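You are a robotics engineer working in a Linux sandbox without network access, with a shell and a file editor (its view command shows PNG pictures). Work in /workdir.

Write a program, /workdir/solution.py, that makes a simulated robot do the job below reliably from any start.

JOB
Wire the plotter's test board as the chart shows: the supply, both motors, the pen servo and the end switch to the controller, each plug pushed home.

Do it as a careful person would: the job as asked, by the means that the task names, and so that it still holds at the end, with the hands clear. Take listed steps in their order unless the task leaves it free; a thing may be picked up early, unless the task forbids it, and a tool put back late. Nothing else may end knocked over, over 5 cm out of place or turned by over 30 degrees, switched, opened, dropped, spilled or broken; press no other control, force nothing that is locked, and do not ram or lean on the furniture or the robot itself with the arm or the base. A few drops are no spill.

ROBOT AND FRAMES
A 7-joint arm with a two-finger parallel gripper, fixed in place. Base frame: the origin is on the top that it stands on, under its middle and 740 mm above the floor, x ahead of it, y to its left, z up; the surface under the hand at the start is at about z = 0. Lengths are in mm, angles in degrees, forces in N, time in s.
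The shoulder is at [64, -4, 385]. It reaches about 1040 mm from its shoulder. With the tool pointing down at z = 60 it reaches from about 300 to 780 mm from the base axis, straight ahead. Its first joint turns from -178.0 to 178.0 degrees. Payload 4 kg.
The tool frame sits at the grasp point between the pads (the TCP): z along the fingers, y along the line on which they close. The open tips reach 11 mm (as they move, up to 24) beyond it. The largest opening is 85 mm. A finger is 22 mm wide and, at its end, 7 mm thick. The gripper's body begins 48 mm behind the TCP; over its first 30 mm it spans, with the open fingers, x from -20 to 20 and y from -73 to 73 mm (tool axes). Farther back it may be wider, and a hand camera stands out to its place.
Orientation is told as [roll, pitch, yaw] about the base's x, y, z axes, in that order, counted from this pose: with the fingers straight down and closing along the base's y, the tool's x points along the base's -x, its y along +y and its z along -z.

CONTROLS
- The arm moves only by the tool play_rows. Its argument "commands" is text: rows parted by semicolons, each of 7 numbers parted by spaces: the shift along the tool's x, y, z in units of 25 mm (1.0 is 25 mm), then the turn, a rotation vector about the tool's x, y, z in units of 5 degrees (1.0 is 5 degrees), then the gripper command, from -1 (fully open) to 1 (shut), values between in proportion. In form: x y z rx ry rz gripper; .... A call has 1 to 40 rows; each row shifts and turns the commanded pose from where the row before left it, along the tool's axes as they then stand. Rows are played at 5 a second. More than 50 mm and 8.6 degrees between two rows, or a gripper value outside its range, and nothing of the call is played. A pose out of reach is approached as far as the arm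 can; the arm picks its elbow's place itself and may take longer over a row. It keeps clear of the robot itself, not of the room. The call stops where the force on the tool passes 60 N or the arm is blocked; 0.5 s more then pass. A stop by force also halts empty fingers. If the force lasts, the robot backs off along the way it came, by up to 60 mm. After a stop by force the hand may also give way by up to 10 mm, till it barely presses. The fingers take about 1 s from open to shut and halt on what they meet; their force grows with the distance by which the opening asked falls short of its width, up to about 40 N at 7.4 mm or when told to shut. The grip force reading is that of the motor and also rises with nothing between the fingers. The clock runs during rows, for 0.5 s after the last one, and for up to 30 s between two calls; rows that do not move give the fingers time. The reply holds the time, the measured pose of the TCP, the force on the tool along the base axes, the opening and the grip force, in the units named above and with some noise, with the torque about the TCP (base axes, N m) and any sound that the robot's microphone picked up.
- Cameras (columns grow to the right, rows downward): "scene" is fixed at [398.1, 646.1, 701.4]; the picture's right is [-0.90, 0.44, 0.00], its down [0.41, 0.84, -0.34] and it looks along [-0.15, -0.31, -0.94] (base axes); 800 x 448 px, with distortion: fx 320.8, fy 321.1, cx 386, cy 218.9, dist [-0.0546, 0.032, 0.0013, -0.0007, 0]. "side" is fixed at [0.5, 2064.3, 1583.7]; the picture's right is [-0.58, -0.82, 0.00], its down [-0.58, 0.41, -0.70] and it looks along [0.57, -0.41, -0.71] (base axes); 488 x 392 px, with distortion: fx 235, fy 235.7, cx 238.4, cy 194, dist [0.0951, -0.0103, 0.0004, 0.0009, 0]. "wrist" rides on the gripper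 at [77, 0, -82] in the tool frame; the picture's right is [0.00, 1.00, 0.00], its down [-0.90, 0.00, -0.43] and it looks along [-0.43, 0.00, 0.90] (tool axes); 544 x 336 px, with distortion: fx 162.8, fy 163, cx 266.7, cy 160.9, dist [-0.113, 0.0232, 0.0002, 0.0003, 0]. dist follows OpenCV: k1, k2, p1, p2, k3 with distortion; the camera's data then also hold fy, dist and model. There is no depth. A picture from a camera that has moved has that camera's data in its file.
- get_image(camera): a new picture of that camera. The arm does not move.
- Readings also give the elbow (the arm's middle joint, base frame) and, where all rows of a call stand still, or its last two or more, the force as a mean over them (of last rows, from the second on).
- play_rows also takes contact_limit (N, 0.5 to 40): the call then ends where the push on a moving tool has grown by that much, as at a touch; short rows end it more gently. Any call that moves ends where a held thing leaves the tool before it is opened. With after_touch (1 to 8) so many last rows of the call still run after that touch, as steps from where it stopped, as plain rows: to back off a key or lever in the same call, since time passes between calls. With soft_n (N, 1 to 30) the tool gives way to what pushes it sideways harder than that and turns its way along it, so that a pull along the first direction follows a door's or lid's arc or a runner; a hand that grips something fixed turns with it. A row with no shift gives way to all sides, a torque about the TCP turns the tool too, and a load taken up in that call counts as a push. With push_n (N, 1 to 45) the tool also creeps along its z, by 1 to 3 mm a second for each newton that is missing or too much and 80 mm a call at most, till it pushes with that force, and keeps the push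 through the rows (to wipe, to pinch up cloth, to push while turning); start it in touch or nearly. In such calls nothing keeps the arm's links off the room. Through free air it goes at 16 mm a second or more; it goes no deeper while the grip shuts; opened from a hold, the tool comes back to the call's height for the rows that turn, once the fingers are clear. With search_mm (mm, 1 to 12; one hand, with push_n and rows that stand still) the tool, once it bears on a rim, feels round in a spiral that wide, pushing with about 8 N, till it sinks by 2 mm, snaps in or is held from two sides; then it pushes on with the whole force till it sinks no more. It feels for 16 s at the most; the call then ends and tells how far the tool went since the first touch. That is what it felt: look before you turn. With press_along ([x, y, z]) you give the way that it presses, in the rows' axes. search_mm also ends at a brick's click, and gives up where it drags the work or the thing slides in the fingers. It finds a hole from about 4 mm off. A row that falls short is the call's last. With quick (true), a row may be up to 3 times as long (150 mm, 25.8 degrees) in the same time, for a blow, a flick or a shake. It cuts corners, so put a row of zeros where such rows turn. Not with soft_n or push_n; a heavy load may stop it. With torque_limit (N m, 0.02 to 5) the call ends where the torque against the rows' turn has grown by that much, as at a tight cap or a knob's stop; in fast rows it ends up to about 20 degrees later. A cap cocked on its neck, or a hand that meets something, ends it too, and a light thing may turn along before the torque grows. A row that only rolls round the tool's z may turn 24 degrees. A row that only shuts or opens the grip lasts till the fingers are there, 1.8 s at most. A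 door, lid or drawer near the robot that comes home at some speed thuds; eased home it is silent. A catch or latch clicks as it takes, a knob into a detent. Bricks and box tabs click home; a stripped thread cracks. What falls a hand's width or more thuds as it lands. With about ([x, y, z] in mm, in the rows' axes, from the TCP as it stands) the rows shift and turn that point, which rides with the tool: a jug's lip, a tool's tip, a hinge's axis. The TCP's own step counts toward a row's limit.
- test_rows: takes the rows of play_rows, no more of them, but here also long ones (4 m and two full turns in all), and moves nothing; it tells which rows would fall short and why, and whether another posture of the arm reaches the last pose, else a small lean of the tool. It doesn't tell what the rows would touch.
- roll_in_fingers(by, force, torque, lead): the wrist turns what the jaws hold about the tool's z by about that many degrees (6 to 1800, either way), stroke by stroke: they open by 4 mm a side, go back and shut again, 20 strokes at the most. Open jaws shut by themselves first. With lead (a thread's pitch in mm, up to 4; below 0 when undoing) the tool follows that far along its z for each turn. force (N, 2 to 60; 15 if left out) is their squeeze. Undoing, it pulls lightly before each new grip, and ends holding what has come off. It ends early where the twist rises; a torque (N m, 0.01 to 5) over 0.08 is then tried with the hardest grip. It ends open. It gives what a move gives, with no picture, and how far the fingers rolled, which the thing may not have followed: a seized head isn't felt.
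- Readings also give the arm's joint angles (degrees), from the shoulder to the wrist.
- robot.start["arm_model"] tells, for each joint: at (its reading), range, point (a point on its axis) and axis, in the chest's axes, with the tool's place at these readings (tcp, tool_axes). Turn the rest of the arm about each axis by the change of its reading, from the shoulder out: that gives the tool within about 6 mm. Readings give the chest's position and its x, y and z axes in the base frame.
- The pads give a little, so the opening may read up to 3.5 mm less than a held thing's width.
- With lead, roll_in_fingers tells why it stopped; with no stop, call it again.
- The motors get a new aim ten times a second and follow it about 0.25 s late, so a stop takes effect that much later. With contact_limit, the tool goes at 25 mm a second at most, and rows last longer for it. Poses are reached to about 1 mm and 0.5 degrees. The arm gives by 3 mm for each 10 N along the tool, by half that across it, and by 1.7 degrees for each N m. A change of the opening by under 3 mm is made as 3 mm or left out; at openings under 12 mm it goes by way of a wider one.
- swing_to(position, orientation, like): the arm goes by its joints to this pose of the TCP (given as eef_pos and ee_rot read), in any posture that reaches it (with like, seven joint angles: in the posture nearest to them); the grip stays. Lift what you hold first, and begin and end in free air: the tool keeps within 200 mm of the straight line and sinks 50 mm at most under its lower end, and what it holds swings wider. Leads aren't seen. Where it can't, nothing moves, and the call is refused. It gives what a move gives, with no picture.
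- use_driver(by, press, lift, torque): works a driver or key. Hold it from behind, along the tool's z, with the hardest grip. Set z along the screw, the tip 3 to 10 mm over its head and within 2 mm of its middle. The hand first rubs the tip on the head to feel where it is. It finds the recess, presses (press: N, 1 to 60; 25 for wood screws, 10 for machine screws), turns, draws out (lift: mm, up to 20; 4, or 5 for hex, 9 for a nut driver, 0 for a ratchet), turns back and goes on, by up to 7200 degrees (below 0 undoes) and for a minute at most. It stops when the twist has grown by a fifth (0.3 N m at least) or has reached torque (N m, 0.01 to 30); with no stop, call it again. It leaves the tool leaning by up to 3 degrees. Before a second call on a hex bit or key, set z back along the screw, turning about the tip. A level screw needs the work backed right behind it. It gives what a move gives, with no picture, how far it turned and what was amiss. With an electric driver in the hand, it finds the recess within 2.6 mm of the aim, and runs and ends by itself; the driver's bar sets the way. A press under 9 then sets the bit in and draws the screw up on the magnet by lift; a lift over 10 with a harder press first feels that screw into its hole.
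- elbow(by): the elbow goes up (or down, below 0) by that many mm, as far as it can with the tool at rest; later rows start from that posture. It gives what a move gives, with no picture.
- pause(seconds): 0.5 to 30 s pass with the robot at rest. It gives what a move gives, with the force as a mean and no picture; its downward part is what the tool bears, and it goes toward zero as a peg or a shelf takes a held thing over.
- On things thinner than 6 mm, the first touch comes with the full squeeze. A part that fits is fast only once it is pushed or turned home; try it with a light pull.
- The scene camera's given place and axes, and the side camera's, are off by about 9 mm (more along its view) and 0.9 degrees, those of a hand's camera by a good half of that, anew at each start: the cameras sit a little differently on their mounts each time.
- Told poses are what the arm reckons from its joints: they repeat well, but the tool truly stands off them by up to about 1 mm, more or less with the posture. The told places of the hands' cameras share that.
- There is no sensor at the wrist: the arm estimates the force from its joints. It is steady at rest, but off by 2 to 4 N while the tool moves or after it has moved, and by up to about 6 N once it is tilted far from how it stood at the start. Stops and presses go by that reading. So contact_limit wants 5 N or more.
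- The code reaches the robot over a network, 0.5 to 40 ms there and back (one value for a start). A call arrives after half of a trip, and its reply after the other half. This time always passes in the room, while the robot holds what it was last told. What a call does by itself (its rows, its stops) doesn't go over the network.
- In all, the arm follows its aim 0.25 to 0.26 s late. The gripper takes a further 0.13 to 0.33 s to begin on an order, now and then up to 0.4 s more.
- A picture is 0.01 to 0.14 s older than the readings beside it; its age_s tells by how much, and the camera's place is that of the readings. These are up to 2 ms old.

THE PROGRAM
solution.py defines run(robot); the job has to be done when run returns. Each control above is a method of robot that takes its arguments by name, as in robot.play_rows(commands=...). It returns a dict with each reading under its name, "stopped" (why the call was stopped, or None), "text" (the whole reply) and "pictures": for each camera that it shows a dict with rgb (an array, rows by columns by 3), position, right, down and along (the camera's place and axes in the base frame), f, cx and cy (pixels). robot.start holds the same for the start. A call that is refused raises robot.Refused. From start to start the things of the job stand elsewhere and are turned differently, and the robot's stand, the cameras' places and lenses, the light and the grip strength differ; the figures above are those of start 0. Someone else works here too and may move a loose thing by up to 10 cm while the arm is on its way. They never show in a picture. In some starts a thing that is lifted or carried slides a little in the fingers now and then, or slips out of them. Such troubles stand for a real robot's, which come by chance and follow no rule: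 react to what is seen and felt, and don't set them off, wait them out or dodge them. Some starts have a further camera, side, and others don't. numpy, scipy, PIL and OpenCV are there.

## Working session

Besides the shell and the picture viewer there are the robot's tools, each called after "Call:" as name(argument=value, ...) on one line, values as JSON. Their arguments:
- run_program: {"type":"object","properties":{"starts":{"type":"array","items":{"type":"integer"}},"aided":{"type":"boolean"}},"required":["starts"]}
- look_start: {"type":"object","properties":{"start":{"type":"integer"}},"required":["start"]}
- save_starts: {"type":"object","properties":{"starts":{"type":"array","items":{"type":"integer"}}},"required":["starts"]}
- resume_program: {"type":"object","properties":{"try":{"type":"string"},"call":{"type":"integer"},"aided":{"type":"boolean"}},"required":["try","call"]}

Start 0 reads:
time: 0.0
eef_pos: [368.2, 409.3, 291.5]
ee_rot: [0.0, 0.0, 0.0]
force: [0.0, 0.0, 0.0]
torque: [0.0, 0.0, 0.0]
gripper_width: 85.3
grasp_force: 0.2
joint angles: [48.9, 33.3, -6.5, 82.6, 4.0, 64.3, 123.9]
elbow: [216.2, 170.0, 737.3]
chest position: [0.2, -0.1, 384.8]
chest axes: [[1.0, 0.0, 0.0], [0.0, 1.0, 0.0], [0.0, 0.0, 1.0]]
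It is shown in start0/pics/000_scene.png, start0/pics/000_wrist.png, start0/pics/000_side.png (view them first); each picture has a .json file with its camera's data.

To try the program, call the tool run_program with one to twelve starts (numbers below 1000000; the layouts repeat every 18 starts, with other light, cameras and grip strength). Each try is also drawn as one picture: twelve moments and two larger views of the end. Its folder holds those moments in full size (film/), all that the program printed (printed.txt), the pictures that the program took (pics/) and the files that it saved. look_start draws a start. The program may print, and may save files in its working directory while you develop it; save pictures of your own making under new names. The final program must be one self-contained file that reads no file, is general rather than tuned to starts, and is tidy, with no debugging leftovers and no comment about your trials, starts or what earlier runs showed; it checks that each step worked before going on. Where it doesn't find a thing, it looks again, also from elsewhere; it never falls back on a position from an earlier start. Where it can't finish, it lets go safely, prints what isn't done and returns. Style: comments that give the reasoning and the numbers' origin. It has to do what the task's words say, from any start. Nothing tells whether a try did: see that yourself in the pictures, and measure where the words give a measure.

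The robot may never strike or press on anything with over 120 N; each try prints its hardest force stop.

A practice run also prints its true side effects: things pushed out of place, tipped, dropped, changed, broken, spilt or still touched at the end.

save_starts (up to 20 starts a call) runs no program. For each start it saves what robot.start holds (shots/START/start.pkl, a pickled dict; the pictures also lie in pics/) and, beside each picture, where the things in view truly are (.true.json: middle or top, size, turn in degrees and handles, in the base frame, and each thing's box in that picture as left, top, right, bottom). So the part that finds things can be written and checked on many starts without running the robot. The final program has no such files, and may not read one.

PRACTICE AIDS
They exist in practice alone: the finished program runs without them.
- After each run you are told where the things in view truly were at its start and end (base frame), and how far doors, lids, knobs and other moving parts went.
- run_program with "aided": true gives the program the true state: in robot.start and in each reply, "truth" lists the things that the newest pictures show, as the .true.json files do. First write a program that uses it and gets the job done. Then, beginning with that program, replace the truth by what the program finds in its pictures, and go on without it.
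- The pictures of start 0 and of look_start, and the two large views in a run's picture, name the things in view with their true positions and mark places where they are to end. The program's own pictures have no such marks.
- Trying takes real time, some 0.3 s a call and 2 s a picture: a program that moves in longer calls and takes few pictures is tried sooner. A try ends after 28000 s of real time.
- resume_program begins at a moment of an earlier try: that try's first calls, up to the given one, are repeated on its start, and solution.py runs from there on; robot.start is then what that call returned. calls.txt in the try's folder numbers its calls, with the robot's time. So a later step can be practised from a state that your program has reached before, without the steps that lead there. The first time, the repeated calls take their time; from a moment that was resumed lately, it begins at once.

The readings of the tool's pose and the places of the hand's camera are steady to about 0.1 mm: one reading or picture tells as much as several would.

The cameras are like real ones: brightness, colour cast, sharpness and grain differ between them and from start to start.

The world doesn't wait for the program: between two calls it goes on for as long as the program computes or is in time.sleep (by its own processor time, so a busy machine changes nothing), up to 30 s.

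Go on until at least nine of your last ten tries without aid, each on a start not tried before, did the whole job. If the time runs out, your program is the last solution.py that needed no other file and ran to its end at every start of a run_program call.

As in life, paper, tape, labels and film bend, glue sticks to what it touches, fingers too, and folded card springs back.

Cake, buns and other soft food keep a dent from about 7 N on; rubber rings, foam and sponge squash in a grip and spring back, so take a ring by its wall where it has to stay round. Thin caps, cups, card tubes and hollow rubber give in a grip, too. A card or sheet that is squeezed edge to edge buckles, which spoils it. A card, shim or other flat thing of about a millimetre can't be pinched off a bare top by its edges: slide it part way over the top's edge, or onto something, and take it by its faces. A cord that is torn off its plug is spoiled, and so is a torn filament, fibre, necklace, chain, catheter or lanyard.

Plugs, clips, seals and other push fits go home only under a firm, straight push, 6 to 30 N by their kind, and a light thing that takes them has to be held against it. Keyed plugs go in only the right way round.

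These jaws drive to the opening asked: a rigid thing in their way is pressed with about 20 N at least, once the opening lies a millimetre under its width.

```bash
cd /workdir; ls -laR . | head -50; cat start0/pics/*.json; nproc; free -g; python3 -c "import sys,cv2,scipy,numpy;print(sys.version,cv2.__version__,scipy.__version__,numpy.__version__)"; pip list 2>/dev/null
```

```text
.:
total 16
drwxr-xr-x  4 agent agent 4096 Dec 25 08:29 .
drwxr-xr-x 22 root  root  4096 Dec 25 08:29 ..
drwxr-xr-x  2 agent agent 4096 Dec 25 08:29 pics
drwxr-xr-x  3 agent agent 4096 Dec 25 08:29 start0

./pics:
total 8
drwxr-xr-x 2 agent agent 4096 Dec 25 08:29 .
drwxr-xr-x 4 agent agent 4096 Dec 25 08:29 ..

./start0:
total 12
drwxr-xr-x 3 agent agent 4096 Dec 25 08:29 .
drwxr-xr-x 4 agent agent 4096 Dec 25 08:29 ..
drwxr-xr-x 2 agent agent 4096 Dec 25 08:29 pics

./start0/pics:
total 1128
drwxr-xr-x 2 agent agent   4096 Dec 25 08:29 .
drwxr-xr-x 3 agent agent   4096 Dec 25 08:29 ..
-rw-r--r-- 1 agent agent    272 Jan  1  1970 000_scene.json
-rw-r--r-- 1 agent agent 579491 Jan  1  1970 000_scene.png
-rw-r--r-- 1 agent agent    272 Jan  1  1970 000_side.json
-rw-r--r-- 1 agent agent 255137 Jan  1  1970 000_side.png
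-rw-r--r-- 1 agent agent    271 Jan  1  1970 000_wrist.json
-rw-r--r-- 1 agent agent 294054 Jan  1  1970 000_wrist.png
{"position": [398.1, 646.1, 701.4], "right": [-0.8984, 0.4393, 0.0], "down": [0.4129, 0.8445, -0.341], "along": [-0.1498, -0.3063, -0.9401], "f": 320.8, "cx": 386.0, "cy": 218.9, "fy": 321.1, "dist": [-0.0546, 0.032, 0.0013, -0.0007, 0], "model": "radial", "age_s": 0.116}{"position": [0.5, 2064.3, 1583.7], "right": [-0.5778, -0.8162, 0.0], "down": [-0.5822, 0.4121, -0.7009], "along": [0.572, -0.405, -0.7133], "f": 235.0, "cx": 238.4, "cy": 194.0, "fy": 235.7, "dist": [0.0951, -0.0103, 0.0004, 0.0009, 0], "model": "radial", "age_s": 0.116}{"position": [290.8, 409.5, 373.5], "right": [0.0003, 1.0, -0.0002], "down": [0.9021, -0.0002, 0.4316], "along": [0.4316, -0.0004, -0.9021], "f": 162.8, "cx": 266.7, "cy": 160.9, "fy": 163.0, "dist": [-0.113, 0.0232, 0.0002, 0.0003, 0], "model": "radial", "age_s": 0.117}2
               total        used        free      shared  buff/cache   available
Mem:               3           0           3           0           0           3
Swap:              0           0           0
3.13.15 (main, Aug  5 2026, 12:25:43) [GCC 15.3.0] 4.12.0 1.16.1 2.3.5
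```

View /workdir/start0/pics/000_scene.png

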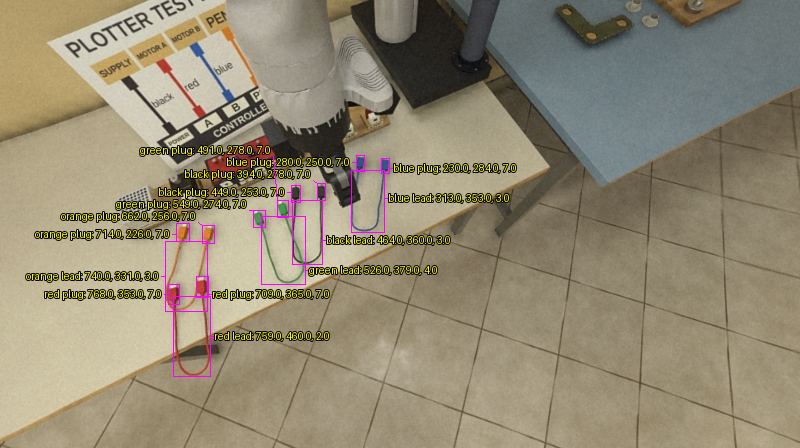

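View /workdir/start0/pics/000_wrist.png

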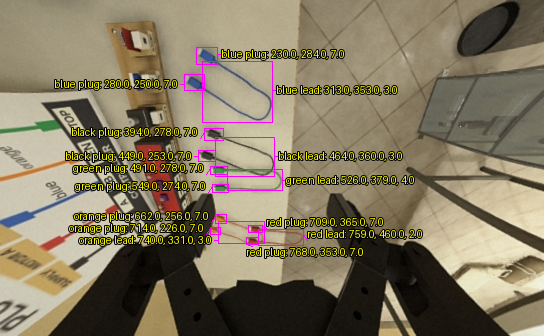

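View /workdir/start0/pics/000_side.png

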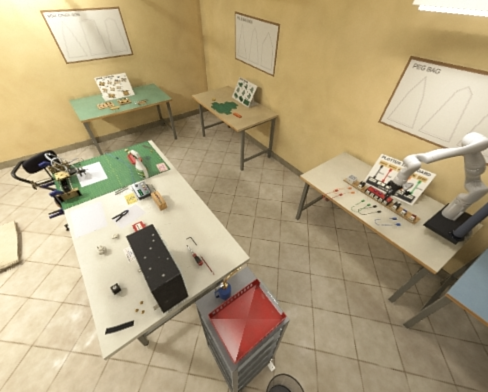

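Call:
save_starts(starts=[0,1,2,3,4,5,6,7,8,9,10,11,12,13,14,15,16,17])

```text
shots/0: start.pkl, pics/000_scene.true.json, pics/000_wrist.true.json, pics/000_side.true.json
shots/1: start.pkl, pics/000_scene.true.json, pics/000_wrist.true.json, pics/000_side.true.json
shots/2: start.pkl, pics/000_scene.true.json, pics/000_wrist.true.json, pics/000_side.true.json
shots/3: start.pkl, pics/000_scene.true.json, pics/000_wrist.true.json, pics/000_side.true.json
shots/4: start.pkl, pics/000_scene.true.json, pics/000_wrist.true.json, pics/000_side.true.json
shots/5: start.pkl, pics/000_scene.true.json, pics/000_wrist.true.json, pics/000_side.true.json
shots/6: start.pkl, pics/000_scene.true.json, pics/000_wrist.true.json, pics/000_side.true.json
shots/7: start.pkl, pics/000_scene.true.json, pics/000_wrist.true.json, pics/000_side.true.json
shots/8: start.pkl, pics/000_scene.true.json, pics/000_wrist.true.json, pics/000_side.true.json
shots/9: start.pkl, pics/000_scene.true.json, pics/000_wrist.true.json, pics/000_side.true.json
shots/10: start.pkl, pics/000_scene.true.json, pics/000_wrist.true.json, pics/000_side.true.json
shots/11: start.pkl, pics/000_scene.true.json, pics/000_wrist.true.json, pics/000_side.true.json
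shots/12: start.pkl, pics/000_scene.true.json, pics/000_wrist.true.json, pics/000_side.true.json
shots/13: start.pkl, pics/000_scene.true.json, pics/000_wrist.true.json, pics/000_side.true.json
shots/14: start.pkl, pics/000_scene.true.json, pics/000_wrist.true.json, pics/000_side.true.json
shots/15: start.pkl, pics/000_scene.true.json, pics/000_wrist.true.json, pics/000_side.true.json
start 16: the simulator could not run this start; take another
shots/17: start.pkl, pics/000_scene.true.json, pics/000_wrist.true.json, pics/000_side.true.json
```

```bash
cd /workdir; ls -R shots/0 shots/1; cat shots/0/pics/000_scene.true.json; echo; python3 -c "
import pickle
d=pickle.load(open('shots/0/start.pkl','rb'))
for k,v in d.items():
    if k=='pictures':
        for c,p in v.items(): print(c,{a:(b if a!='rgb' else b.shape) for a,b in p.items()})
    else: print(k,v)
"
```

```text
shots/0:
pics
start.pkl

shots/0/pics:
000_scene.json
000_scene.png
000_scene.true.json
000_side.json
000_side.png
000_side.true.json
000_wrist.json
000_wrist.png
000_wrist.true.json

shots/1:
pics
start.pkl

shots/1/pics:
000_scene.json
000_scene.png
000_scene.true.json
000_side.json
000_side.png
000_side.true.json
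000_wrist.json
000_wrist.png
000_wrist.true.json
{"time_s": 0.0, "things": [{"name": "black lead", "centre": [464.0, 360.0, 3.0], "corners": [[466.0, 421.0, 2.0], [404.0, 300.0, 7.0], [459.0, 276.0, 7.0], [507.0, 405.0, 2.0]], "top_z": 7.0, "box": [292, 200, 322, 264]}, {"name": "black plug", "centre": [449.0, 253.0, 7.0], "size": [16.0, 13.0, 35.0], "yaw": 157.0, "tilt": 90, "foot_top_z": [0.0, 13.0], "box": [291, 185, 300, 202]}, {"name": "black plug", "centre": [394.0, 278.0, 7.0], "size": [16.0, 13.0, 35.0], "yaw": 156.0, "tilt": 90, "foot_top_z": [0.0, 13.0], "box": [317, 183, 325, 200]}, {"name": "red lead", "centre": [759.0, 460.0, 2.0], "corners": [[754.0, 527.0, -3.0], [714.0, 388.0, 7.0], [772.0, 376.0, 7.0], [788.0, 517.0, -2.0]], "top_z": 7.0, "box": [173, 296, 210, 376]}, {"name": "red plug", "centre": [768.0, 353.0, 7.0], "size": [16.0, 13.0, 34.0], "yaw": 168.0, "tilt": 90, "foot_top_z": [0.0, 13.0], "box": [168, 284, 179, 304]}, {"name": "red plug", "centre": [709.0, 365.0, 7.0], "size": [16.0, 13.0, 34.0], "yaw": 168.0, "tilt": 90, "foot_top_z": [0.0, 13.0], "box": [196, 276, 208, 297]}, {"name": "blue lead", "centre": [313.0, 353.0, 3.0], "corners": [[324.0, 415.0, 2.0], [244.0, 303.0, 7.0], [294.0, 270.0, 7.0], [363.0, 394.0, 2.0]], "top_z": 7.0, "box": [351, 170, 384, 232]}, {"name": "blue plug", "centre": [280.0, 250.0, 7.0], "size": [16.0, 13.0, 34.0], "yaw": 146.0, "tilt": 90, "foot_top_z": [0.0, 13.0], "box": [356, 155, 364, 171]}, {"name": "blue plug", "centre": [230.0, 284.0, 7.0], "size": [16.0, 13.0, 34.0], "yaw": 146.0, "tilt": 90, "foot_top_z": [0.0, 13.0], "box": [381, 158, 389, 173]}, {"name": "orange lead", "centre": [740.0, 331.0, 3.0], "corners": [[747.0, 392.0, 2.0], [674.0, 277.0, 7.0], [726.0, 247.0, 7.0], [784.0, 375.0, 2.0]], "top_z":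 7.0, "box": [165, 241, 207, 311]}, {"name": "orange plug", "centre": [714.0, 226.0, 7.0], "size": [16.0, 13.0, 34.0], "yaw": 150.0, "tilt": 90, "foot_top_z": [0.0, 13.0], "box": [176, 223, 189, 241]}, {"name": "orange plug", "centre": [662.0, 256.0, 7.0], "size": [16.0, 13.0, 34.0], "yaw": 150.0, "tilt": 90, "foot_top_z": [0.0, 13.0], "box": [202, 225, 214, 243]}, {"name": "green lead", "centre": [526.0, 379.0, 4.0], "corners": [[506.0, 437.0, 5.0], [493.0, 302.0, 7.0], [550.0, 298.0, 7.0], [550.0, 436.0, 2.0]], "top_z": 7.0, "box": [261, 216, 305, 284]}, {"name": "green plug", "centre": [549.0, 274.0, 7.0], "size": [16.0, 13.0, 34.0], "yaw": 177.0, "tilt": 90, "foot_top_z": [0.0, 13.0], "box": [253, 210, 265, 227]}, {"name": "green plug", "centre": [491.0, 278.0, 7.0], "size": [16.0, 13.0, 34.0], "yaw": 177.0, "tilt": 89, "foot_top_z": [0.0, 13.0], "box": [277, 200, 288, 217]}]}
stopped None
text time: 0.0
eef_pos: [368.2, 409.3, 291.5]
ee_rot: [0.0, 0.0, 0.0]
force: [0.0, 0.0, 0.0]
torque: [0.0, 0.0, 0.0]
gripper_width: 85.3
grasp_force: 0.2
joint angles: [48.9, 33.3, -6.5, 82.6, 4.0, 64.3, 123.9]
elbow: [216.2, 170.0, 737.3]
chest position: [0.2, -0.1, 384.8]
chest axes: [[1.0, 0.0, 0.0], [0.0, 1.0, 0.0], [0.0, 0.0, 1.0]]
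time 0.0
eef_pos [368.2, 409.3, 291.5]
ee_rot [0.0, 0.0, 0.0]
force [0.0, 0.0, 0.0]
torque [0.0, 0.0, 0.0]
gripper_width 85.3
grasp_force 0.2
joint angles [48.9, 33.3, -6.5, 82.6, 4.0, 64.3, 123.9]
elbow [216.2, 170.0, 737.3]
chest position [0.2, -0.1, 384.8]
chest axes [[1.0, 0.0, 0.0], [0.0, 1.0, 0.0], [0.0, 0.0, 1.0]]
scene {'position': array([398.1, 646.1, 701.4]), 'right': array([-0.8984,  0.4393,  0.    ]), 'down': array([ 0.4129,  0.8445, -0.341 ]), 'along': array([-0.1498, -0.3063, -0.9401]), 'f': 320.8, 'cx': 386.0, 'cy': 218.9, 'fy': 321.1, 'dist': array([-0.0546,  0.032 ,  0.0013, -0.0007,  0.    ]), 'model': 'radial', 'age_s': 0.116, 'rgb': (448, 800, 3)}
wrist {'position': array([290.8, 409.5, 373.5]), 'right': array([ 3.e-04,  1.e+00, -2.e-04]), 'down': array([ 9.021e-01, -2.000e-04,  4.316e-01]), 'along': array([ 4.316e-01, -4.000e-04, -9.021e-01]), 'f': 162.8, 'cx': 266.7, 'cy': 160.9, 'fy': 163.0, 'dist': array([-0.113 ,  0.0232,  0.0002,  0.0003,  0.    ]), 'model': 'radial', 'age_s': 0.117, 'rgb': (336, 544, 3)}
side {'position': array([5.0000e-01, 2.0643e+03, 1.5837e+03]), 'right': array([-0.5778, -0.8162,  0.    ]), 'down': array([-0.5822,  0.4121, -0.7009]), 'along': array([ 0.572 , -0.405 , -0.7133]), 'f': 235.0, 'cx': 238.4, 'cy': 194.0, 'fy': 235.7, 'dist': array([ 0.0951, -0.0103,  0.0004,  0.0009,  0.    ]), 'model': 'radial', 'age_s': 0.116, 'rgb': (392, 488, 3)}
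arm_model {'at': [48.9, 33.32, -6.53, 82.58, 3.98, 64.32, 123.9], 'range': [[-175.0, 175.0], [-126.0, 126.0], [-175.0, 175.0], [2.0, 145.0], [-175.0, 175.0], [-117.0, 117.0], [-175.0, 175.0]], 'point': [[60.0, 0.0, -128.3], [64.1, -3.5, 0.0], [144.8, 79.4, 175.8], [215.6, 170.1, 352.0], [315.2, 329.8, 262.1], [368.3, 409.1, 216.3], [368.2, 409.2, 48.8]], 'axis': [[0.0, 0.0, 1.0], [-0.7536, 0.6573, 0.0], [-0.361, -0.4139, -0.8357], [-0.8112, 0.5814, 0.0625], [-0.5027, -0.7481, 0.4332], [-0.83, 0.5578, 0.0], [-0.0001, -0.0001, 1.0]], 'slides': [False, False, False, False, False, False, False], 'tcp': [368.2, 409.2, -93.2], 'tool_axes': [[-1.0, 0.0, -0.0001], [0.0, 1.0, 0.0001], [0.0001, 0.0001, -1.0]]}
```

```bash
cd /workdir; mkdir -p v; cat > mont.py <<'E'
import sys,pickle,numpy as np,cv2
def load(s): return pickle.load(open(f'/workdir/shots/{s}/start.pkl','rb'))
if __name__=='__main__':
    S=[s for s in range(18) if s!=16]
    for s in S:
        d=load(s); print(s,d['eef_pos'],d['ee_rot'],d['joint angles'],d['pictures']['scene']['position'],d['pictures']['scene']['f'],d['pictures']['wrist']['f'],d['pictures']['wrist']['rgb'].shape,d['pictures']['scene']['rgb'].shape,list(d['pictures']))
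    for k in range(0,len(S),6):
        ims=[]
        for s in S[k:k+6]:
            im=load(s)['pictures']['scene']['rgb'][:,:,::-1].copy(); cv2.putText(im,str(s),(10,30),0,1,(0,0,255),2); ims.append(cv2.resize(im,(800,448)))
        while len(ims)<6: ims.append(ims[0]*0)
        cv2.imwrite(f'v/sc{k}.png',np.vstack([np.hstack(ims[i:i+2]) for i in (0,2,4)]))
E
python3 mont.py
```

```text
0 [368.2, 409.3, 291.5] [0.0, 0.0, 0.0] [48.9, 33.3, -6.5, 82.6, 4.0, 64.3, 123.9] [398.1 646.1 701.4] 320.8 162.8 (336, 544, 3) (448, 800, 3) ['scene', 'wrist', 'side']
1 [529.1, -124.4, 283.0] [0.0, -0.1, 0.0] [14.6, 36.3, 48.6, 90.7, -29.0, 66.3, -139.6] [ 57.6 491.2 548.2] 283.0 162.8 (336, 544, 3) (448, 800, 3) ['scene', 'wrist', 'side']
2 [274.1, -360.6, 381.2] [0.1, 0.1, 0.0] [-56.5, 16.6, 4.0, 91.4, -1.2, 72.1, -119.4] [ 48.7 638.9 547.3] 316.0 162.8 (336, 544, 3) (448, 800, 3) ['scene', 'wrist', 'side']
3 [440.9, 167.1, 368.5] [0.0, 0.0, 0.0] [-7.5, 22.3, -43.7, 92.6, 16.0, 71.6, 140.8] [ 404.5 -490.5  546.1] 324.9 162.8 (336, 544, 3) (448, 800, 3) ['scene', 'wrist', 'side']
4 [375.5, -392.8, 339.9] [-0.1, 0.0, 0.0] [-43.2, 29.4, 13.2, 80.1, -6.7, 71.2, -123.0] [222.7 639.  547.7] 377.5 162.8 (336, 544, 3) (448, 800, 3) ['scene', 'wrist', 'side']
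5 [316.1, -367.8, 356.0] [0.0, 0.0, 0.1] [-51.6, 21.4, 5.4, 89.3, -2.1, 69.4, -122.6] [219.8 489.4 546.3] 388.9 162.8 (336, 544, 3) (448, 800, 3) ['scene', 'wrist', 'side']
6 [32.7, 458.5, 297.2] [0.0, 0.0, 0.0] [88.0, 26.6, -7.7, 93.2, 4.0, 60.5, 83.1] [ 51.5 643.4 542.6] 326.6 162.8 (336, 544, 3) (448, 800, 3) ['scene', 'wrist', 'side']
7 [239.8, 357.1, 304.9] [0.0, 0.0, 0.0] [56.9, 19.1, -8.2, 103.6, 3.2, 57.5, 113.7] [ 58.9 647.  544.8] 338.4 162.8 (336, 544, 3) (448, 800, 3) ['scene', 'wrist', 'side']
8 [518.8, 163.0, 313.6] [0.0, -0.1, 0.0] [-6.6, 35.5, -43.8, 85.1, 25.5, 69.6, 139.2] [400.4 640.7 544.7] 373.2 162.8 (336, 544, 3) (448, 800, 3) ['scene', 'wrist', 'side']
9 [458.7, 32.0, 376.3] [0.0, 0.0, 0.0] [-44.1, 36.5, -81.5, 93.9, 36.5, 81.8, 138.5] [ 60.8 499.5 546.7] 308.5 162.8 (336, 544, 3) (448, 800, 3) ['scene', 'wrist', 'side']
10 [537.9, -77.9, 377.6] [0.0, 0.0, 0.3] [18.9, 29.6, 46.7, 80.3, -21.5, 79.2, -151.6] [392.2 492.7 706.5] 260.5 162.8 (336, 544, 3) (448, 800, 3) ['scene', 'wrist', 'side']
11 [376.7, 323.6, 382.1] [0.1, -0.1, 0.0] [42.8, 21.0, -3.8, 85.0, 1.4, 73.9, 133.2] [224.6 641.1 543.8] 279.4 162.8 (336, 544, 3) (448, 800, 3) ['scene', 'wrist', 'side']
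12 [535.6, 32.2, 380.9] [0.0, 0.0, 0.0] [-28.8, 35.2, -58.1, 79.0, 29.6, 81.8, 151.5] [ 56.4 639.4 550.3] 338.0 162.8 (336, 544, 3) (448, 800, 3) ['scene', 'wrist', 'side']
13 [543.3, 58.0, 329.7] [0.1, -0.1, 0.1] [-27.6, 42.4, -64.1, 83.1, 38.3, 78.1, 142.0] [ 53.2 491.5 704.5] 335.5 162.8 (336, 544, 3) (448, 800, 3) ['scene', 'wrist', 'side']
14 [513.9, -177.5, 286.0] [-0.1, 0.0, 0.2] [1.9, 33.4, 37.5, 89.8, -21.8, 64.2, -139.3] [401.5 638.6 547.9] 384.6 162.8 (336, 544, 3) (448, 800, 3) ['scene', 'wrist', 'side']
15 [487.0, -94.9, 318.7] [0.0, 0.0, -0.1] [18.2, 26.2, 45.1, 96.7, -20.1, 65.5, -147.7] [ 53.5 641.2 707.2] 365.7 162.8 (336, 544, 3) (448, 800, 3) ['scene', 'wrist', 'side']
17 [325.1, -324.3, 379.9] [0.1, 0.1, -0.2] [-48.9, 16.6, 2.7, 91.6, -0.8, 71.9, -128.5] [405.8 490.3 549.8] 342.0 162.8 (336, 544, 3) (448, 800, 3) ['scene', 'wrist', 'side']
```

View /workdir/v/sc0.png

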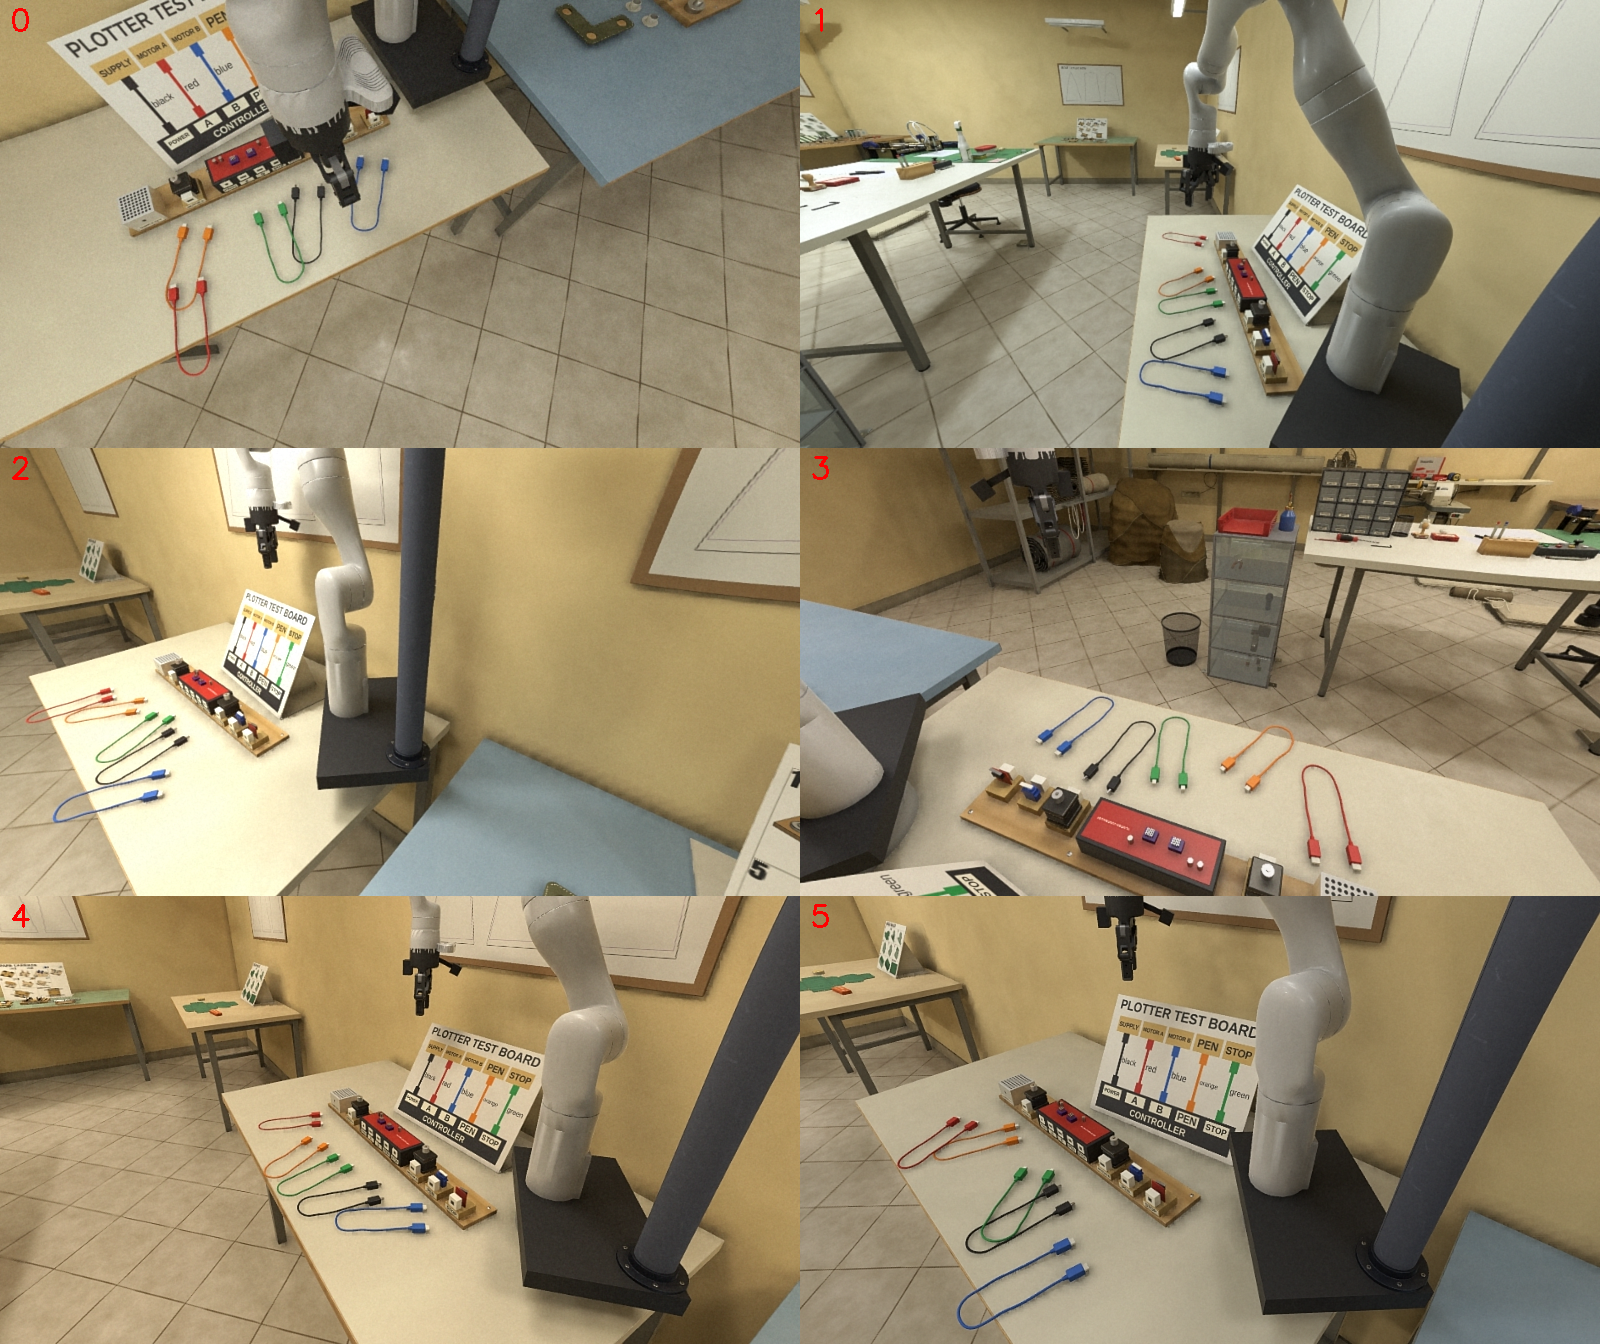

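View /workdir/v/sc6.png

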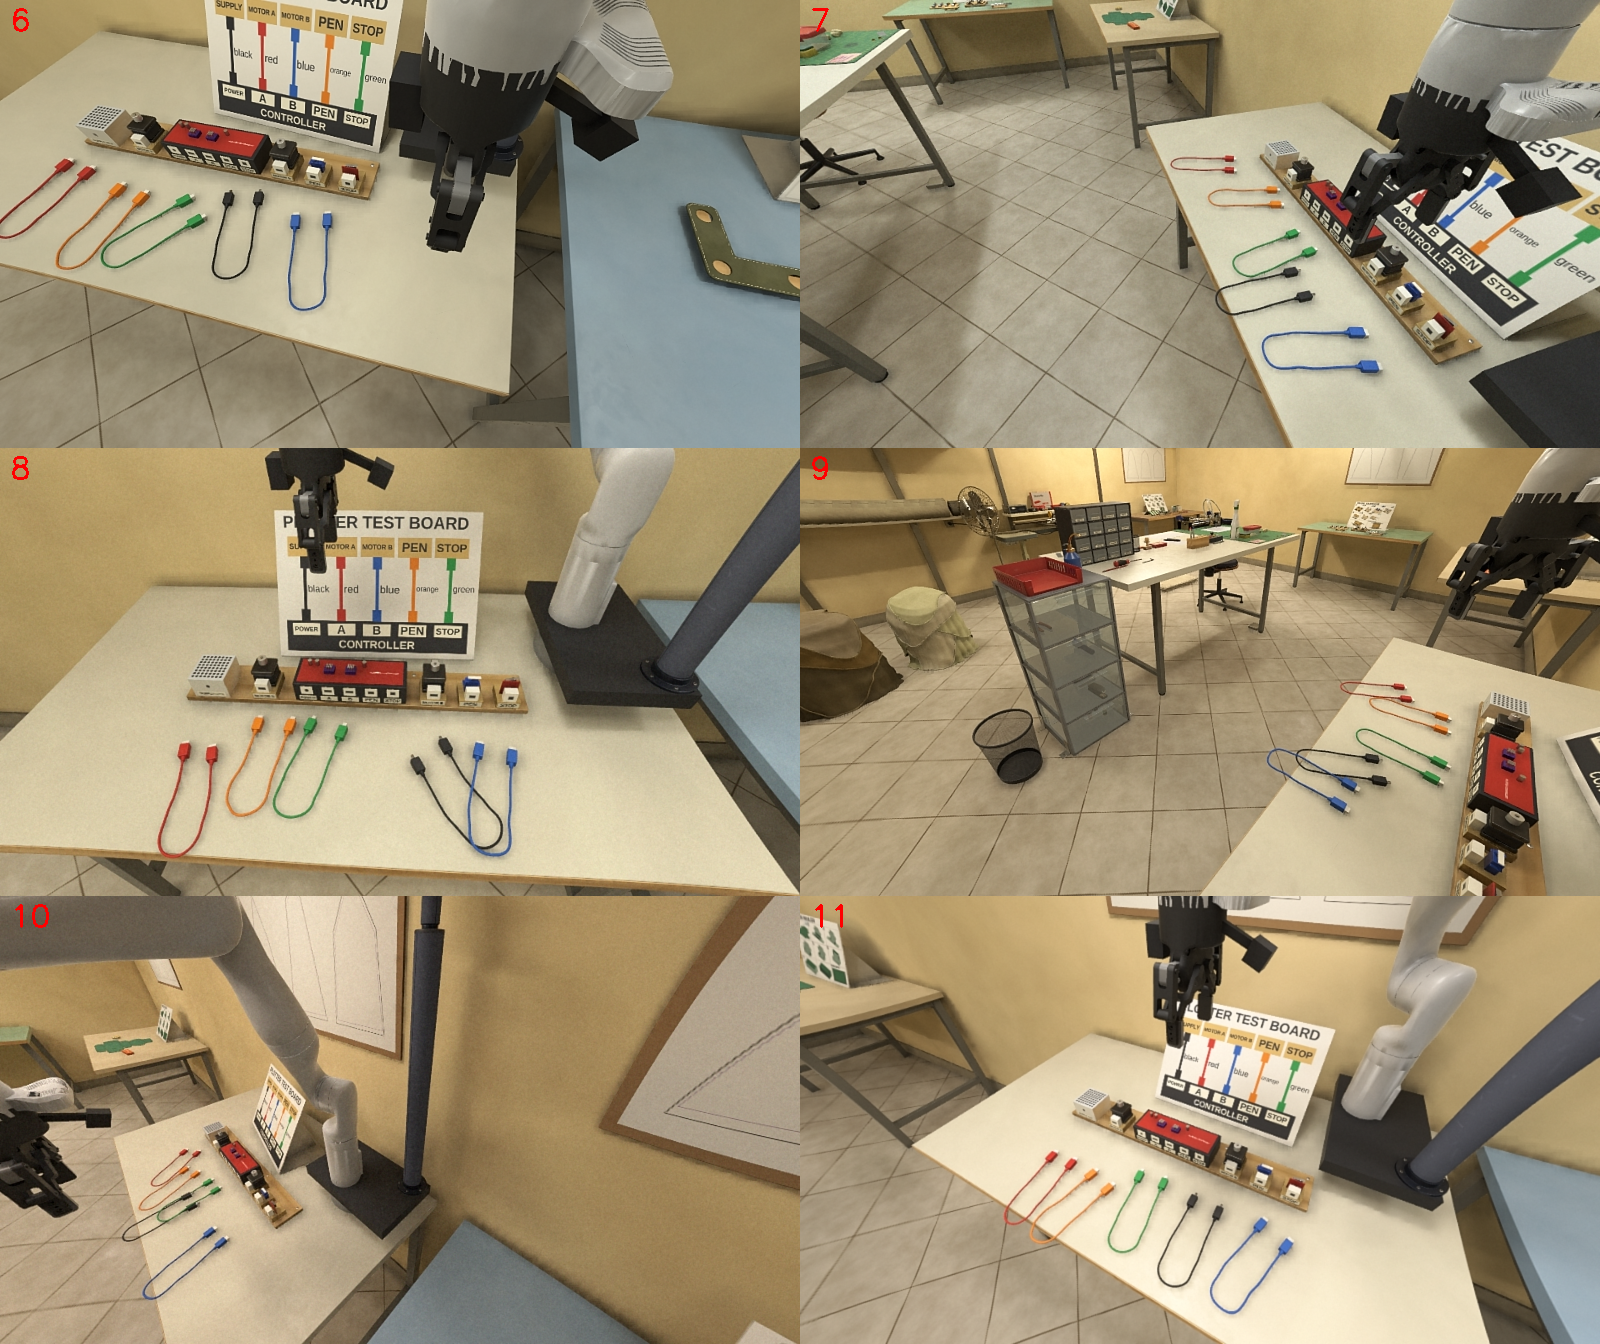

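View /workdir/v/sc12.png

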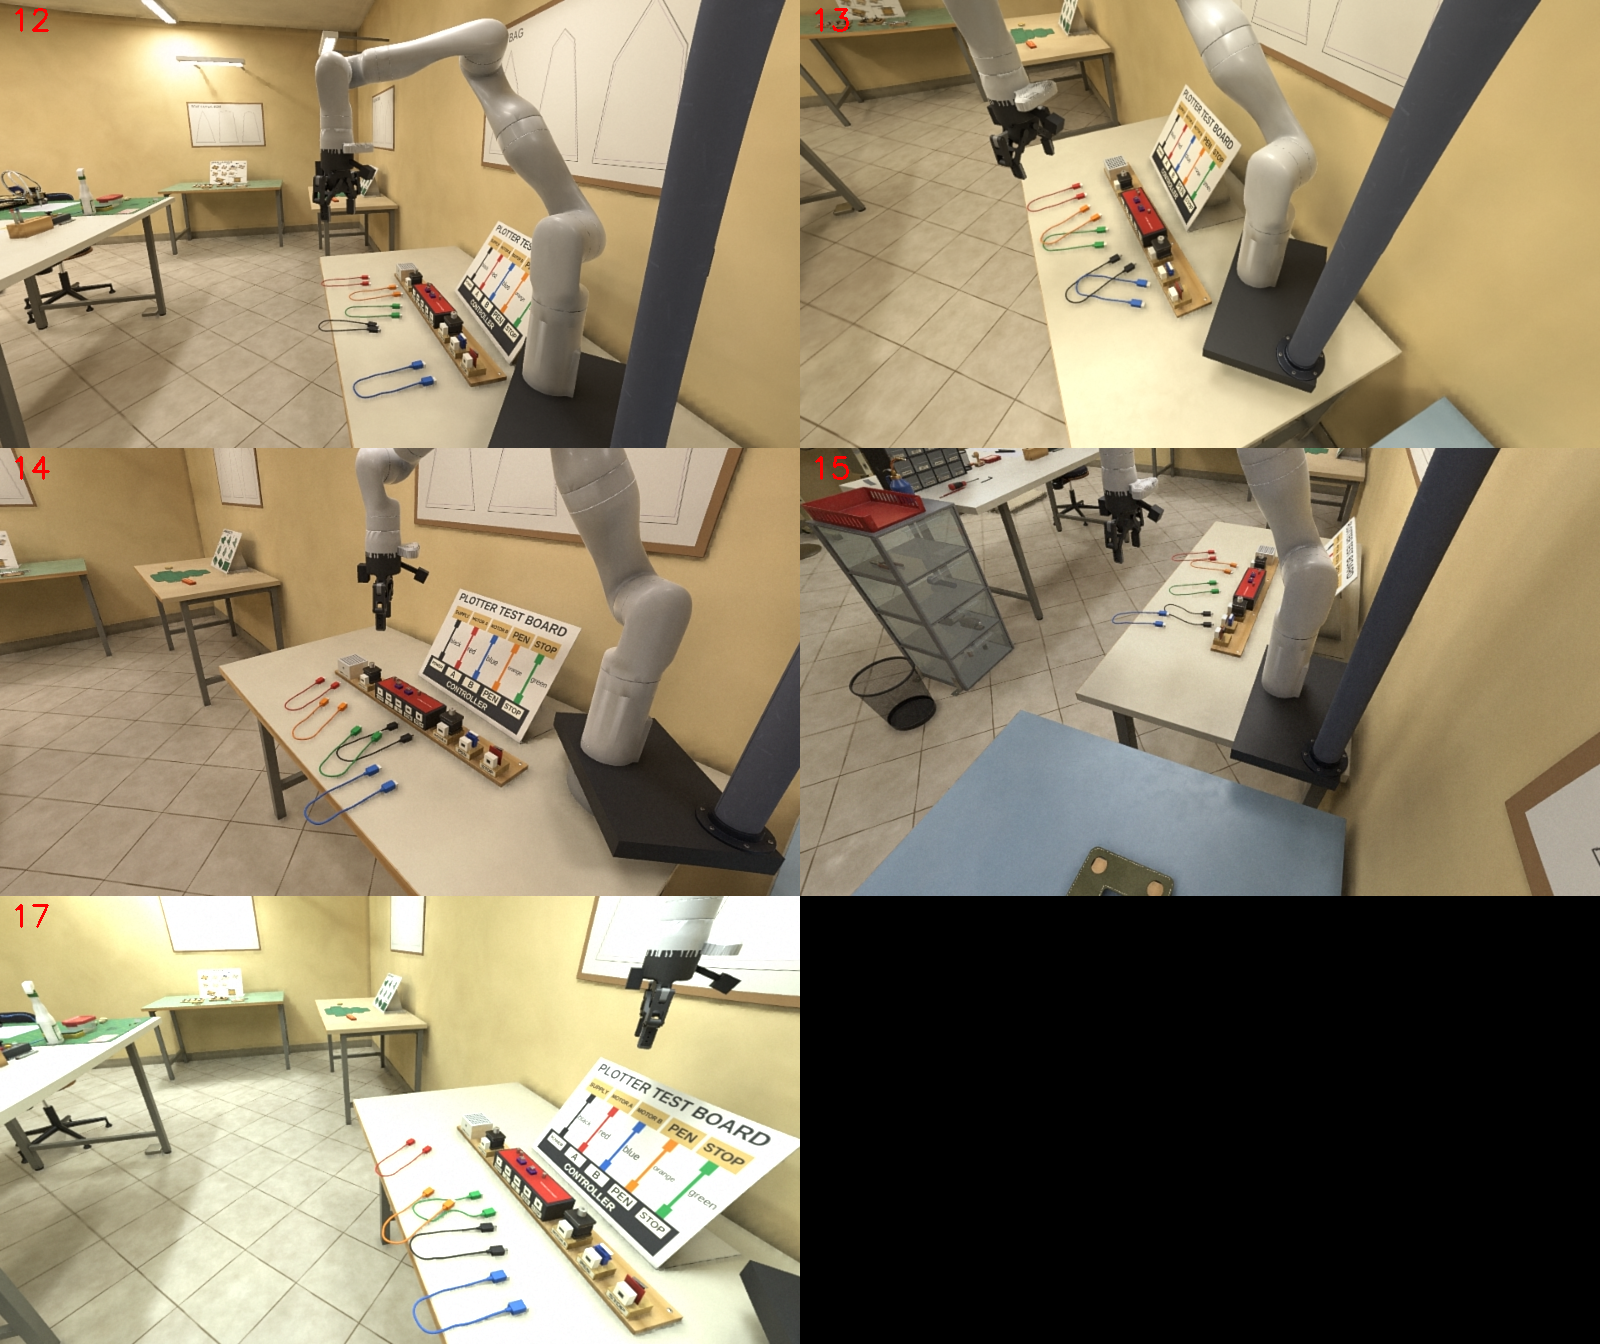

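```bash
cd /workdir; python3 - <<'E'
import json,glob
names=set()
for s in range(18):
    if s==16: continue
    T={}
    for c in ('scene','wrist','side'):
        for t in json.load(open(f'shots/{s}/pics/000_{c}.true.json'))['things']:
            names.add(t['name'])
            if 'plug' in t['name']: T[(t['name'],tuple(t['centre']))]=t
    print(s,' | '.join(f"{k[0][:3]} {k[1][0]:.0f},{k[1][1]:.0f},{k[1][2]:.0f} y{t['yaw']:.0f}" for k,t in sorted(T.items())))
print(names)
E
cat shots/0/pics/000_side.true.json | head -c 1500
```

```text
0 bla 394,278,7 y156 | bla 449,253,7 y157 | blu 230,284,7 y146 | blu 280,250,7 y146 | gre 491,278,7 y177 | gre 549,274,7 y177 | ora 662,256,7 y150 | ora 714,226,7 y150 | red 709,365,7 y168 | red 768,353,7 y168
1 bla 328,24,7 y154 | bla 382,-2,7 y154 | blu 246,157,7 y118 | blu 274,104,7 y118 | gre 405,-78,7 y146 | gre 455,-111,7 y146 | ora 497,-159,7 y165 | ora 555,-174,7 y165 | red 669,-320,7 y110 | red 689,-377,7 y110
2 bla 485,-25,7 y143 | bla 533,-62,7 y143 | blu 469,146,7 y103 | blu 483,87,7 y103 | gre 560,-119,7 y159 | gre 617,-141,7 y159 | ora 682,-163,7 y100 | ora 692,-223,7 y100 | red 794,-242,7 y126 | red 830,-290,7 y126
3 bla 402,-56,7 y127 | bla 434,-103,7 y133 | blu 332,77,7 y123 | blu 364,26,7 y122 | gre 513,-117,7 y153 | gre 556,-151,7 y155 | ora 650,-153,7 y109 | ora 669,-210,7 y109 | red 687,-355,7 y145 | red 737,-389,7 y145
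4 bla 401,8,7 y123 | bla 420,-42,7 y120 | blu 294,68,7 y103 | blu 308,10,7 y104 | gre 500,-92,7 y144 | gre 548,-127,7 y144 | ora 594,-171,7 y160 | ora 651,-191,7 y160 | red 660,-285,7 y114 | red 684,-340,7 y114
5 bla 434,-36,7 y128 | bla 470,-83,7 y131 | blu 385,101,7 y123 | blu 417,51,7 y123 | gre 489,-126,7 y169 | gre 549,-135,7 y167 | ora 603,-249,7 y112 | ora 628,-303,7 y112 | red 730,-316,7 y156 | red 785,-337,7 y160
6 bla 379,330,7 y-165 | bla 436,346,7 y-165 | blu 229,348,7 y-164 | blu 286,364,7 y-164 | gre 470,409,7 y142 | gre 517,372,7 y142 | ora 608,387,7 y173 | ora 668,380,7 y173 | red 760,356,7 y173 | red 820,349,7 y173
7 bla 346,319,7 y176 | bla 406,315,7 y176 | blu 194,292,7 y162 | blu 251,273,7 y162 | gre 443,250,7 y-173 | gre 503,257,7 y-173 | ora 605,243,7 y161 | ora 662,224,7 y161 | red 780,296,7 y158 | red 835,273,7 y158
8 bla 327,264,7 y-156 | bla 375,305,7 y-153 | blu 213,282,7 y167 | blu 268,272,7 y166 | gre 508,246,7 y167 | gre 566,233,7 y167 | ora 603,237,7 y175 | ora 664,237,7 y180 | red 725,304,7 y-163 | red 776,300,7 y-164
9 bla 442,79,7 y164 | bla 500,63,7 y163 | blu 392,191,7 y135 | blu 435,148,7 y134 | gre 441,-33,7 y130 | gre 480,-79,7 y130 | ora 579,-160,7 y141 | ora 625,-197,7 y141 | red 703,-151,7 y164 | red 760,-168,7 y164
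10 bla 430,-335,7 y90 | bla 431,-395,7 y90 | blu 410,-136,7 y102 | blu 422,-195,7 y102 | gre 355,-351,7 y96 | gre 362,-410,7 y96 | ora 382,-488,7 y112 | ora 404,-543,7 y112 | red 344,-616,7 y125 | red 379,-665,7 y125
11 bla 283,368,7 y180 | bla 343,368,7 y180 | blu 137,374,7 y161 | blu 194,354,7 y161 | gre 422,361,7 y-172 | gre 481,370,7 y-172 | ora 524,431,7 y168 | ora 583,419,7 y168 | red 648,418,7 y-175 | red 708,423,7 y-175
12 bla 524,-102,7 y115 | bla 542,-120,7 y102 | blu 301,13,7 y139 | blu 346,-26,7 y139 | gre 509,-206,7 y122 | gre 537,-259,7 y118 | ora 578,-337,7 y135 | ora 620,-380,7 y135 | red 725,-354,7 y127 | red 761,-402,7 y127
13 bla 382,23,7 y151 | bla 434,9,7 y147 | blu 315,118,7 y100 | blu 327,60,7 y99 | gre 499,-19,7 y115 | gre 524,-74,7 y117 | ora 570,-116,7 y153 | ora 625,-140,7 y156 | red 670,-189,7 y137 | red 714,-230,7 y137
14 bla 450,-126,7 y131 | bla 489,-172,7 y131 | blu 472,42,7 y132 | blu 513,-3,7 y132 | gre 523,-125,7 y156 | gre 577,-142,7 y156 | ora 637,-248,7 y163 | ora 694,-266,7 y163 | red 688,-366,7 y155 | red 742,-392,7 y155
15 bla 327,-280,7 y110 | bla 347,-336,7 y110 | blu 474,-226,7 y102 | blu 487,-285,7 y102 | gre 364,-482,7 y116 | gre 391,-535,7 y116 | ora 354,-695,7 y83 | ora 362,-636,7 y83 | red 450,-721,7 y114 | red 474,-776,7 y114
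17 bla 469,-37,7 y126 | bla 504,-86,7 y126 | blu 410,61,7 y135 | blu 453,19,7 y135 | gre 514,-132,7 y139 | gre 559,-172,7 y139 | ora 602,-111,7 y164 | ora 660,-127,7 y164 | red 740,-291,7 y169 | red 799,-303,7 y169
{'green lead', 'green plug', 'black plug', 'orange lead', 'red lead', 'blue lead', 'blue plug', 'orange plug', 'red plug', 'black lead', 'wiring chart'}
{"time_s": 0.0, "things": [{"name": "black lead", "centre": [464.0, 360.0, 3.0], "corners": [[466.0, 421.0, 2.0], [404.0, 300.0, 7.0], [459.0, 276.0, 7.0], [507.0, 405.0, 2.0]], "top_z": 7.0}, {"name": "black plug", "centre": [449.0, 253.0, 7.0], "size": [16.0, 13.0, 35.0], "yaw": 157.0, "tilt": 90, "foot_top_z": [0.0, 13.0]}, {"name": "black plug", "centre": [394.0, 278.0, 7.0], "size": [16.0, 13.0, 35.0], "yaw": 156.0, "tilt": 90, "foot_top_z": [0.0, 13.0]}, {"name": "red lead", "centre": [759.0, 460.0, 2.0], "corners": [[754.0, 527.0, -3.0], [714.0, 388.0, 7.0], [772.0, 376.0, 7.0], [788.0, 517.0, -2.0]], "top_z": 7.0}, {"name": "red plug", "centre": [768.0, 353.0, 7.0], "size": [16.0, 13.0, 34.0], "yaw": 168.0, "tilt": 90, "foot_top_z": [0.0, 13.0]}, {"name": "red plug", "centre": [709.0, 365.0, 7.0], "size": [16.0, 13.0, 34.0], "yaw": 168.0, "tilt": 90, "foot_top_z": [0.0, 13.0]}, {"name": "blue lead", "centre": [313.0, 353.0, 3.0], "corners": [[324.0, 415.0, 2.0], [244.0, 303.0, 7.0], [294.0, 270.0, 7.0], [363.0, 394.0, 2.0]], "top_z": 7.0}, {"name": "blue plug", "centre": [280.0, 250.0, 7.0], "size": [16.0, 13.0, 34.0], "yaw": 146.0, "tilt": 90, "foot_top_z": [0.0, 13.0]}, {"name": "blue plug", "centre": [230.0, 284.0, 7.0], "size": [16.0, 13.0, 34.0], "yaw": 146.0, "tilt": 90, "foot_top_z": [0.0, 13.0]}, {"name": "orange lead", "centre": [740.0, 331.0, 3.0], "corners": [[747.0, 392.0, 2.0], [674.0, 277.0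, 7.0], [726.0, 247.0, 7.0], [784.0, 375.0, 2.0]], "top_z": 7.0},
```

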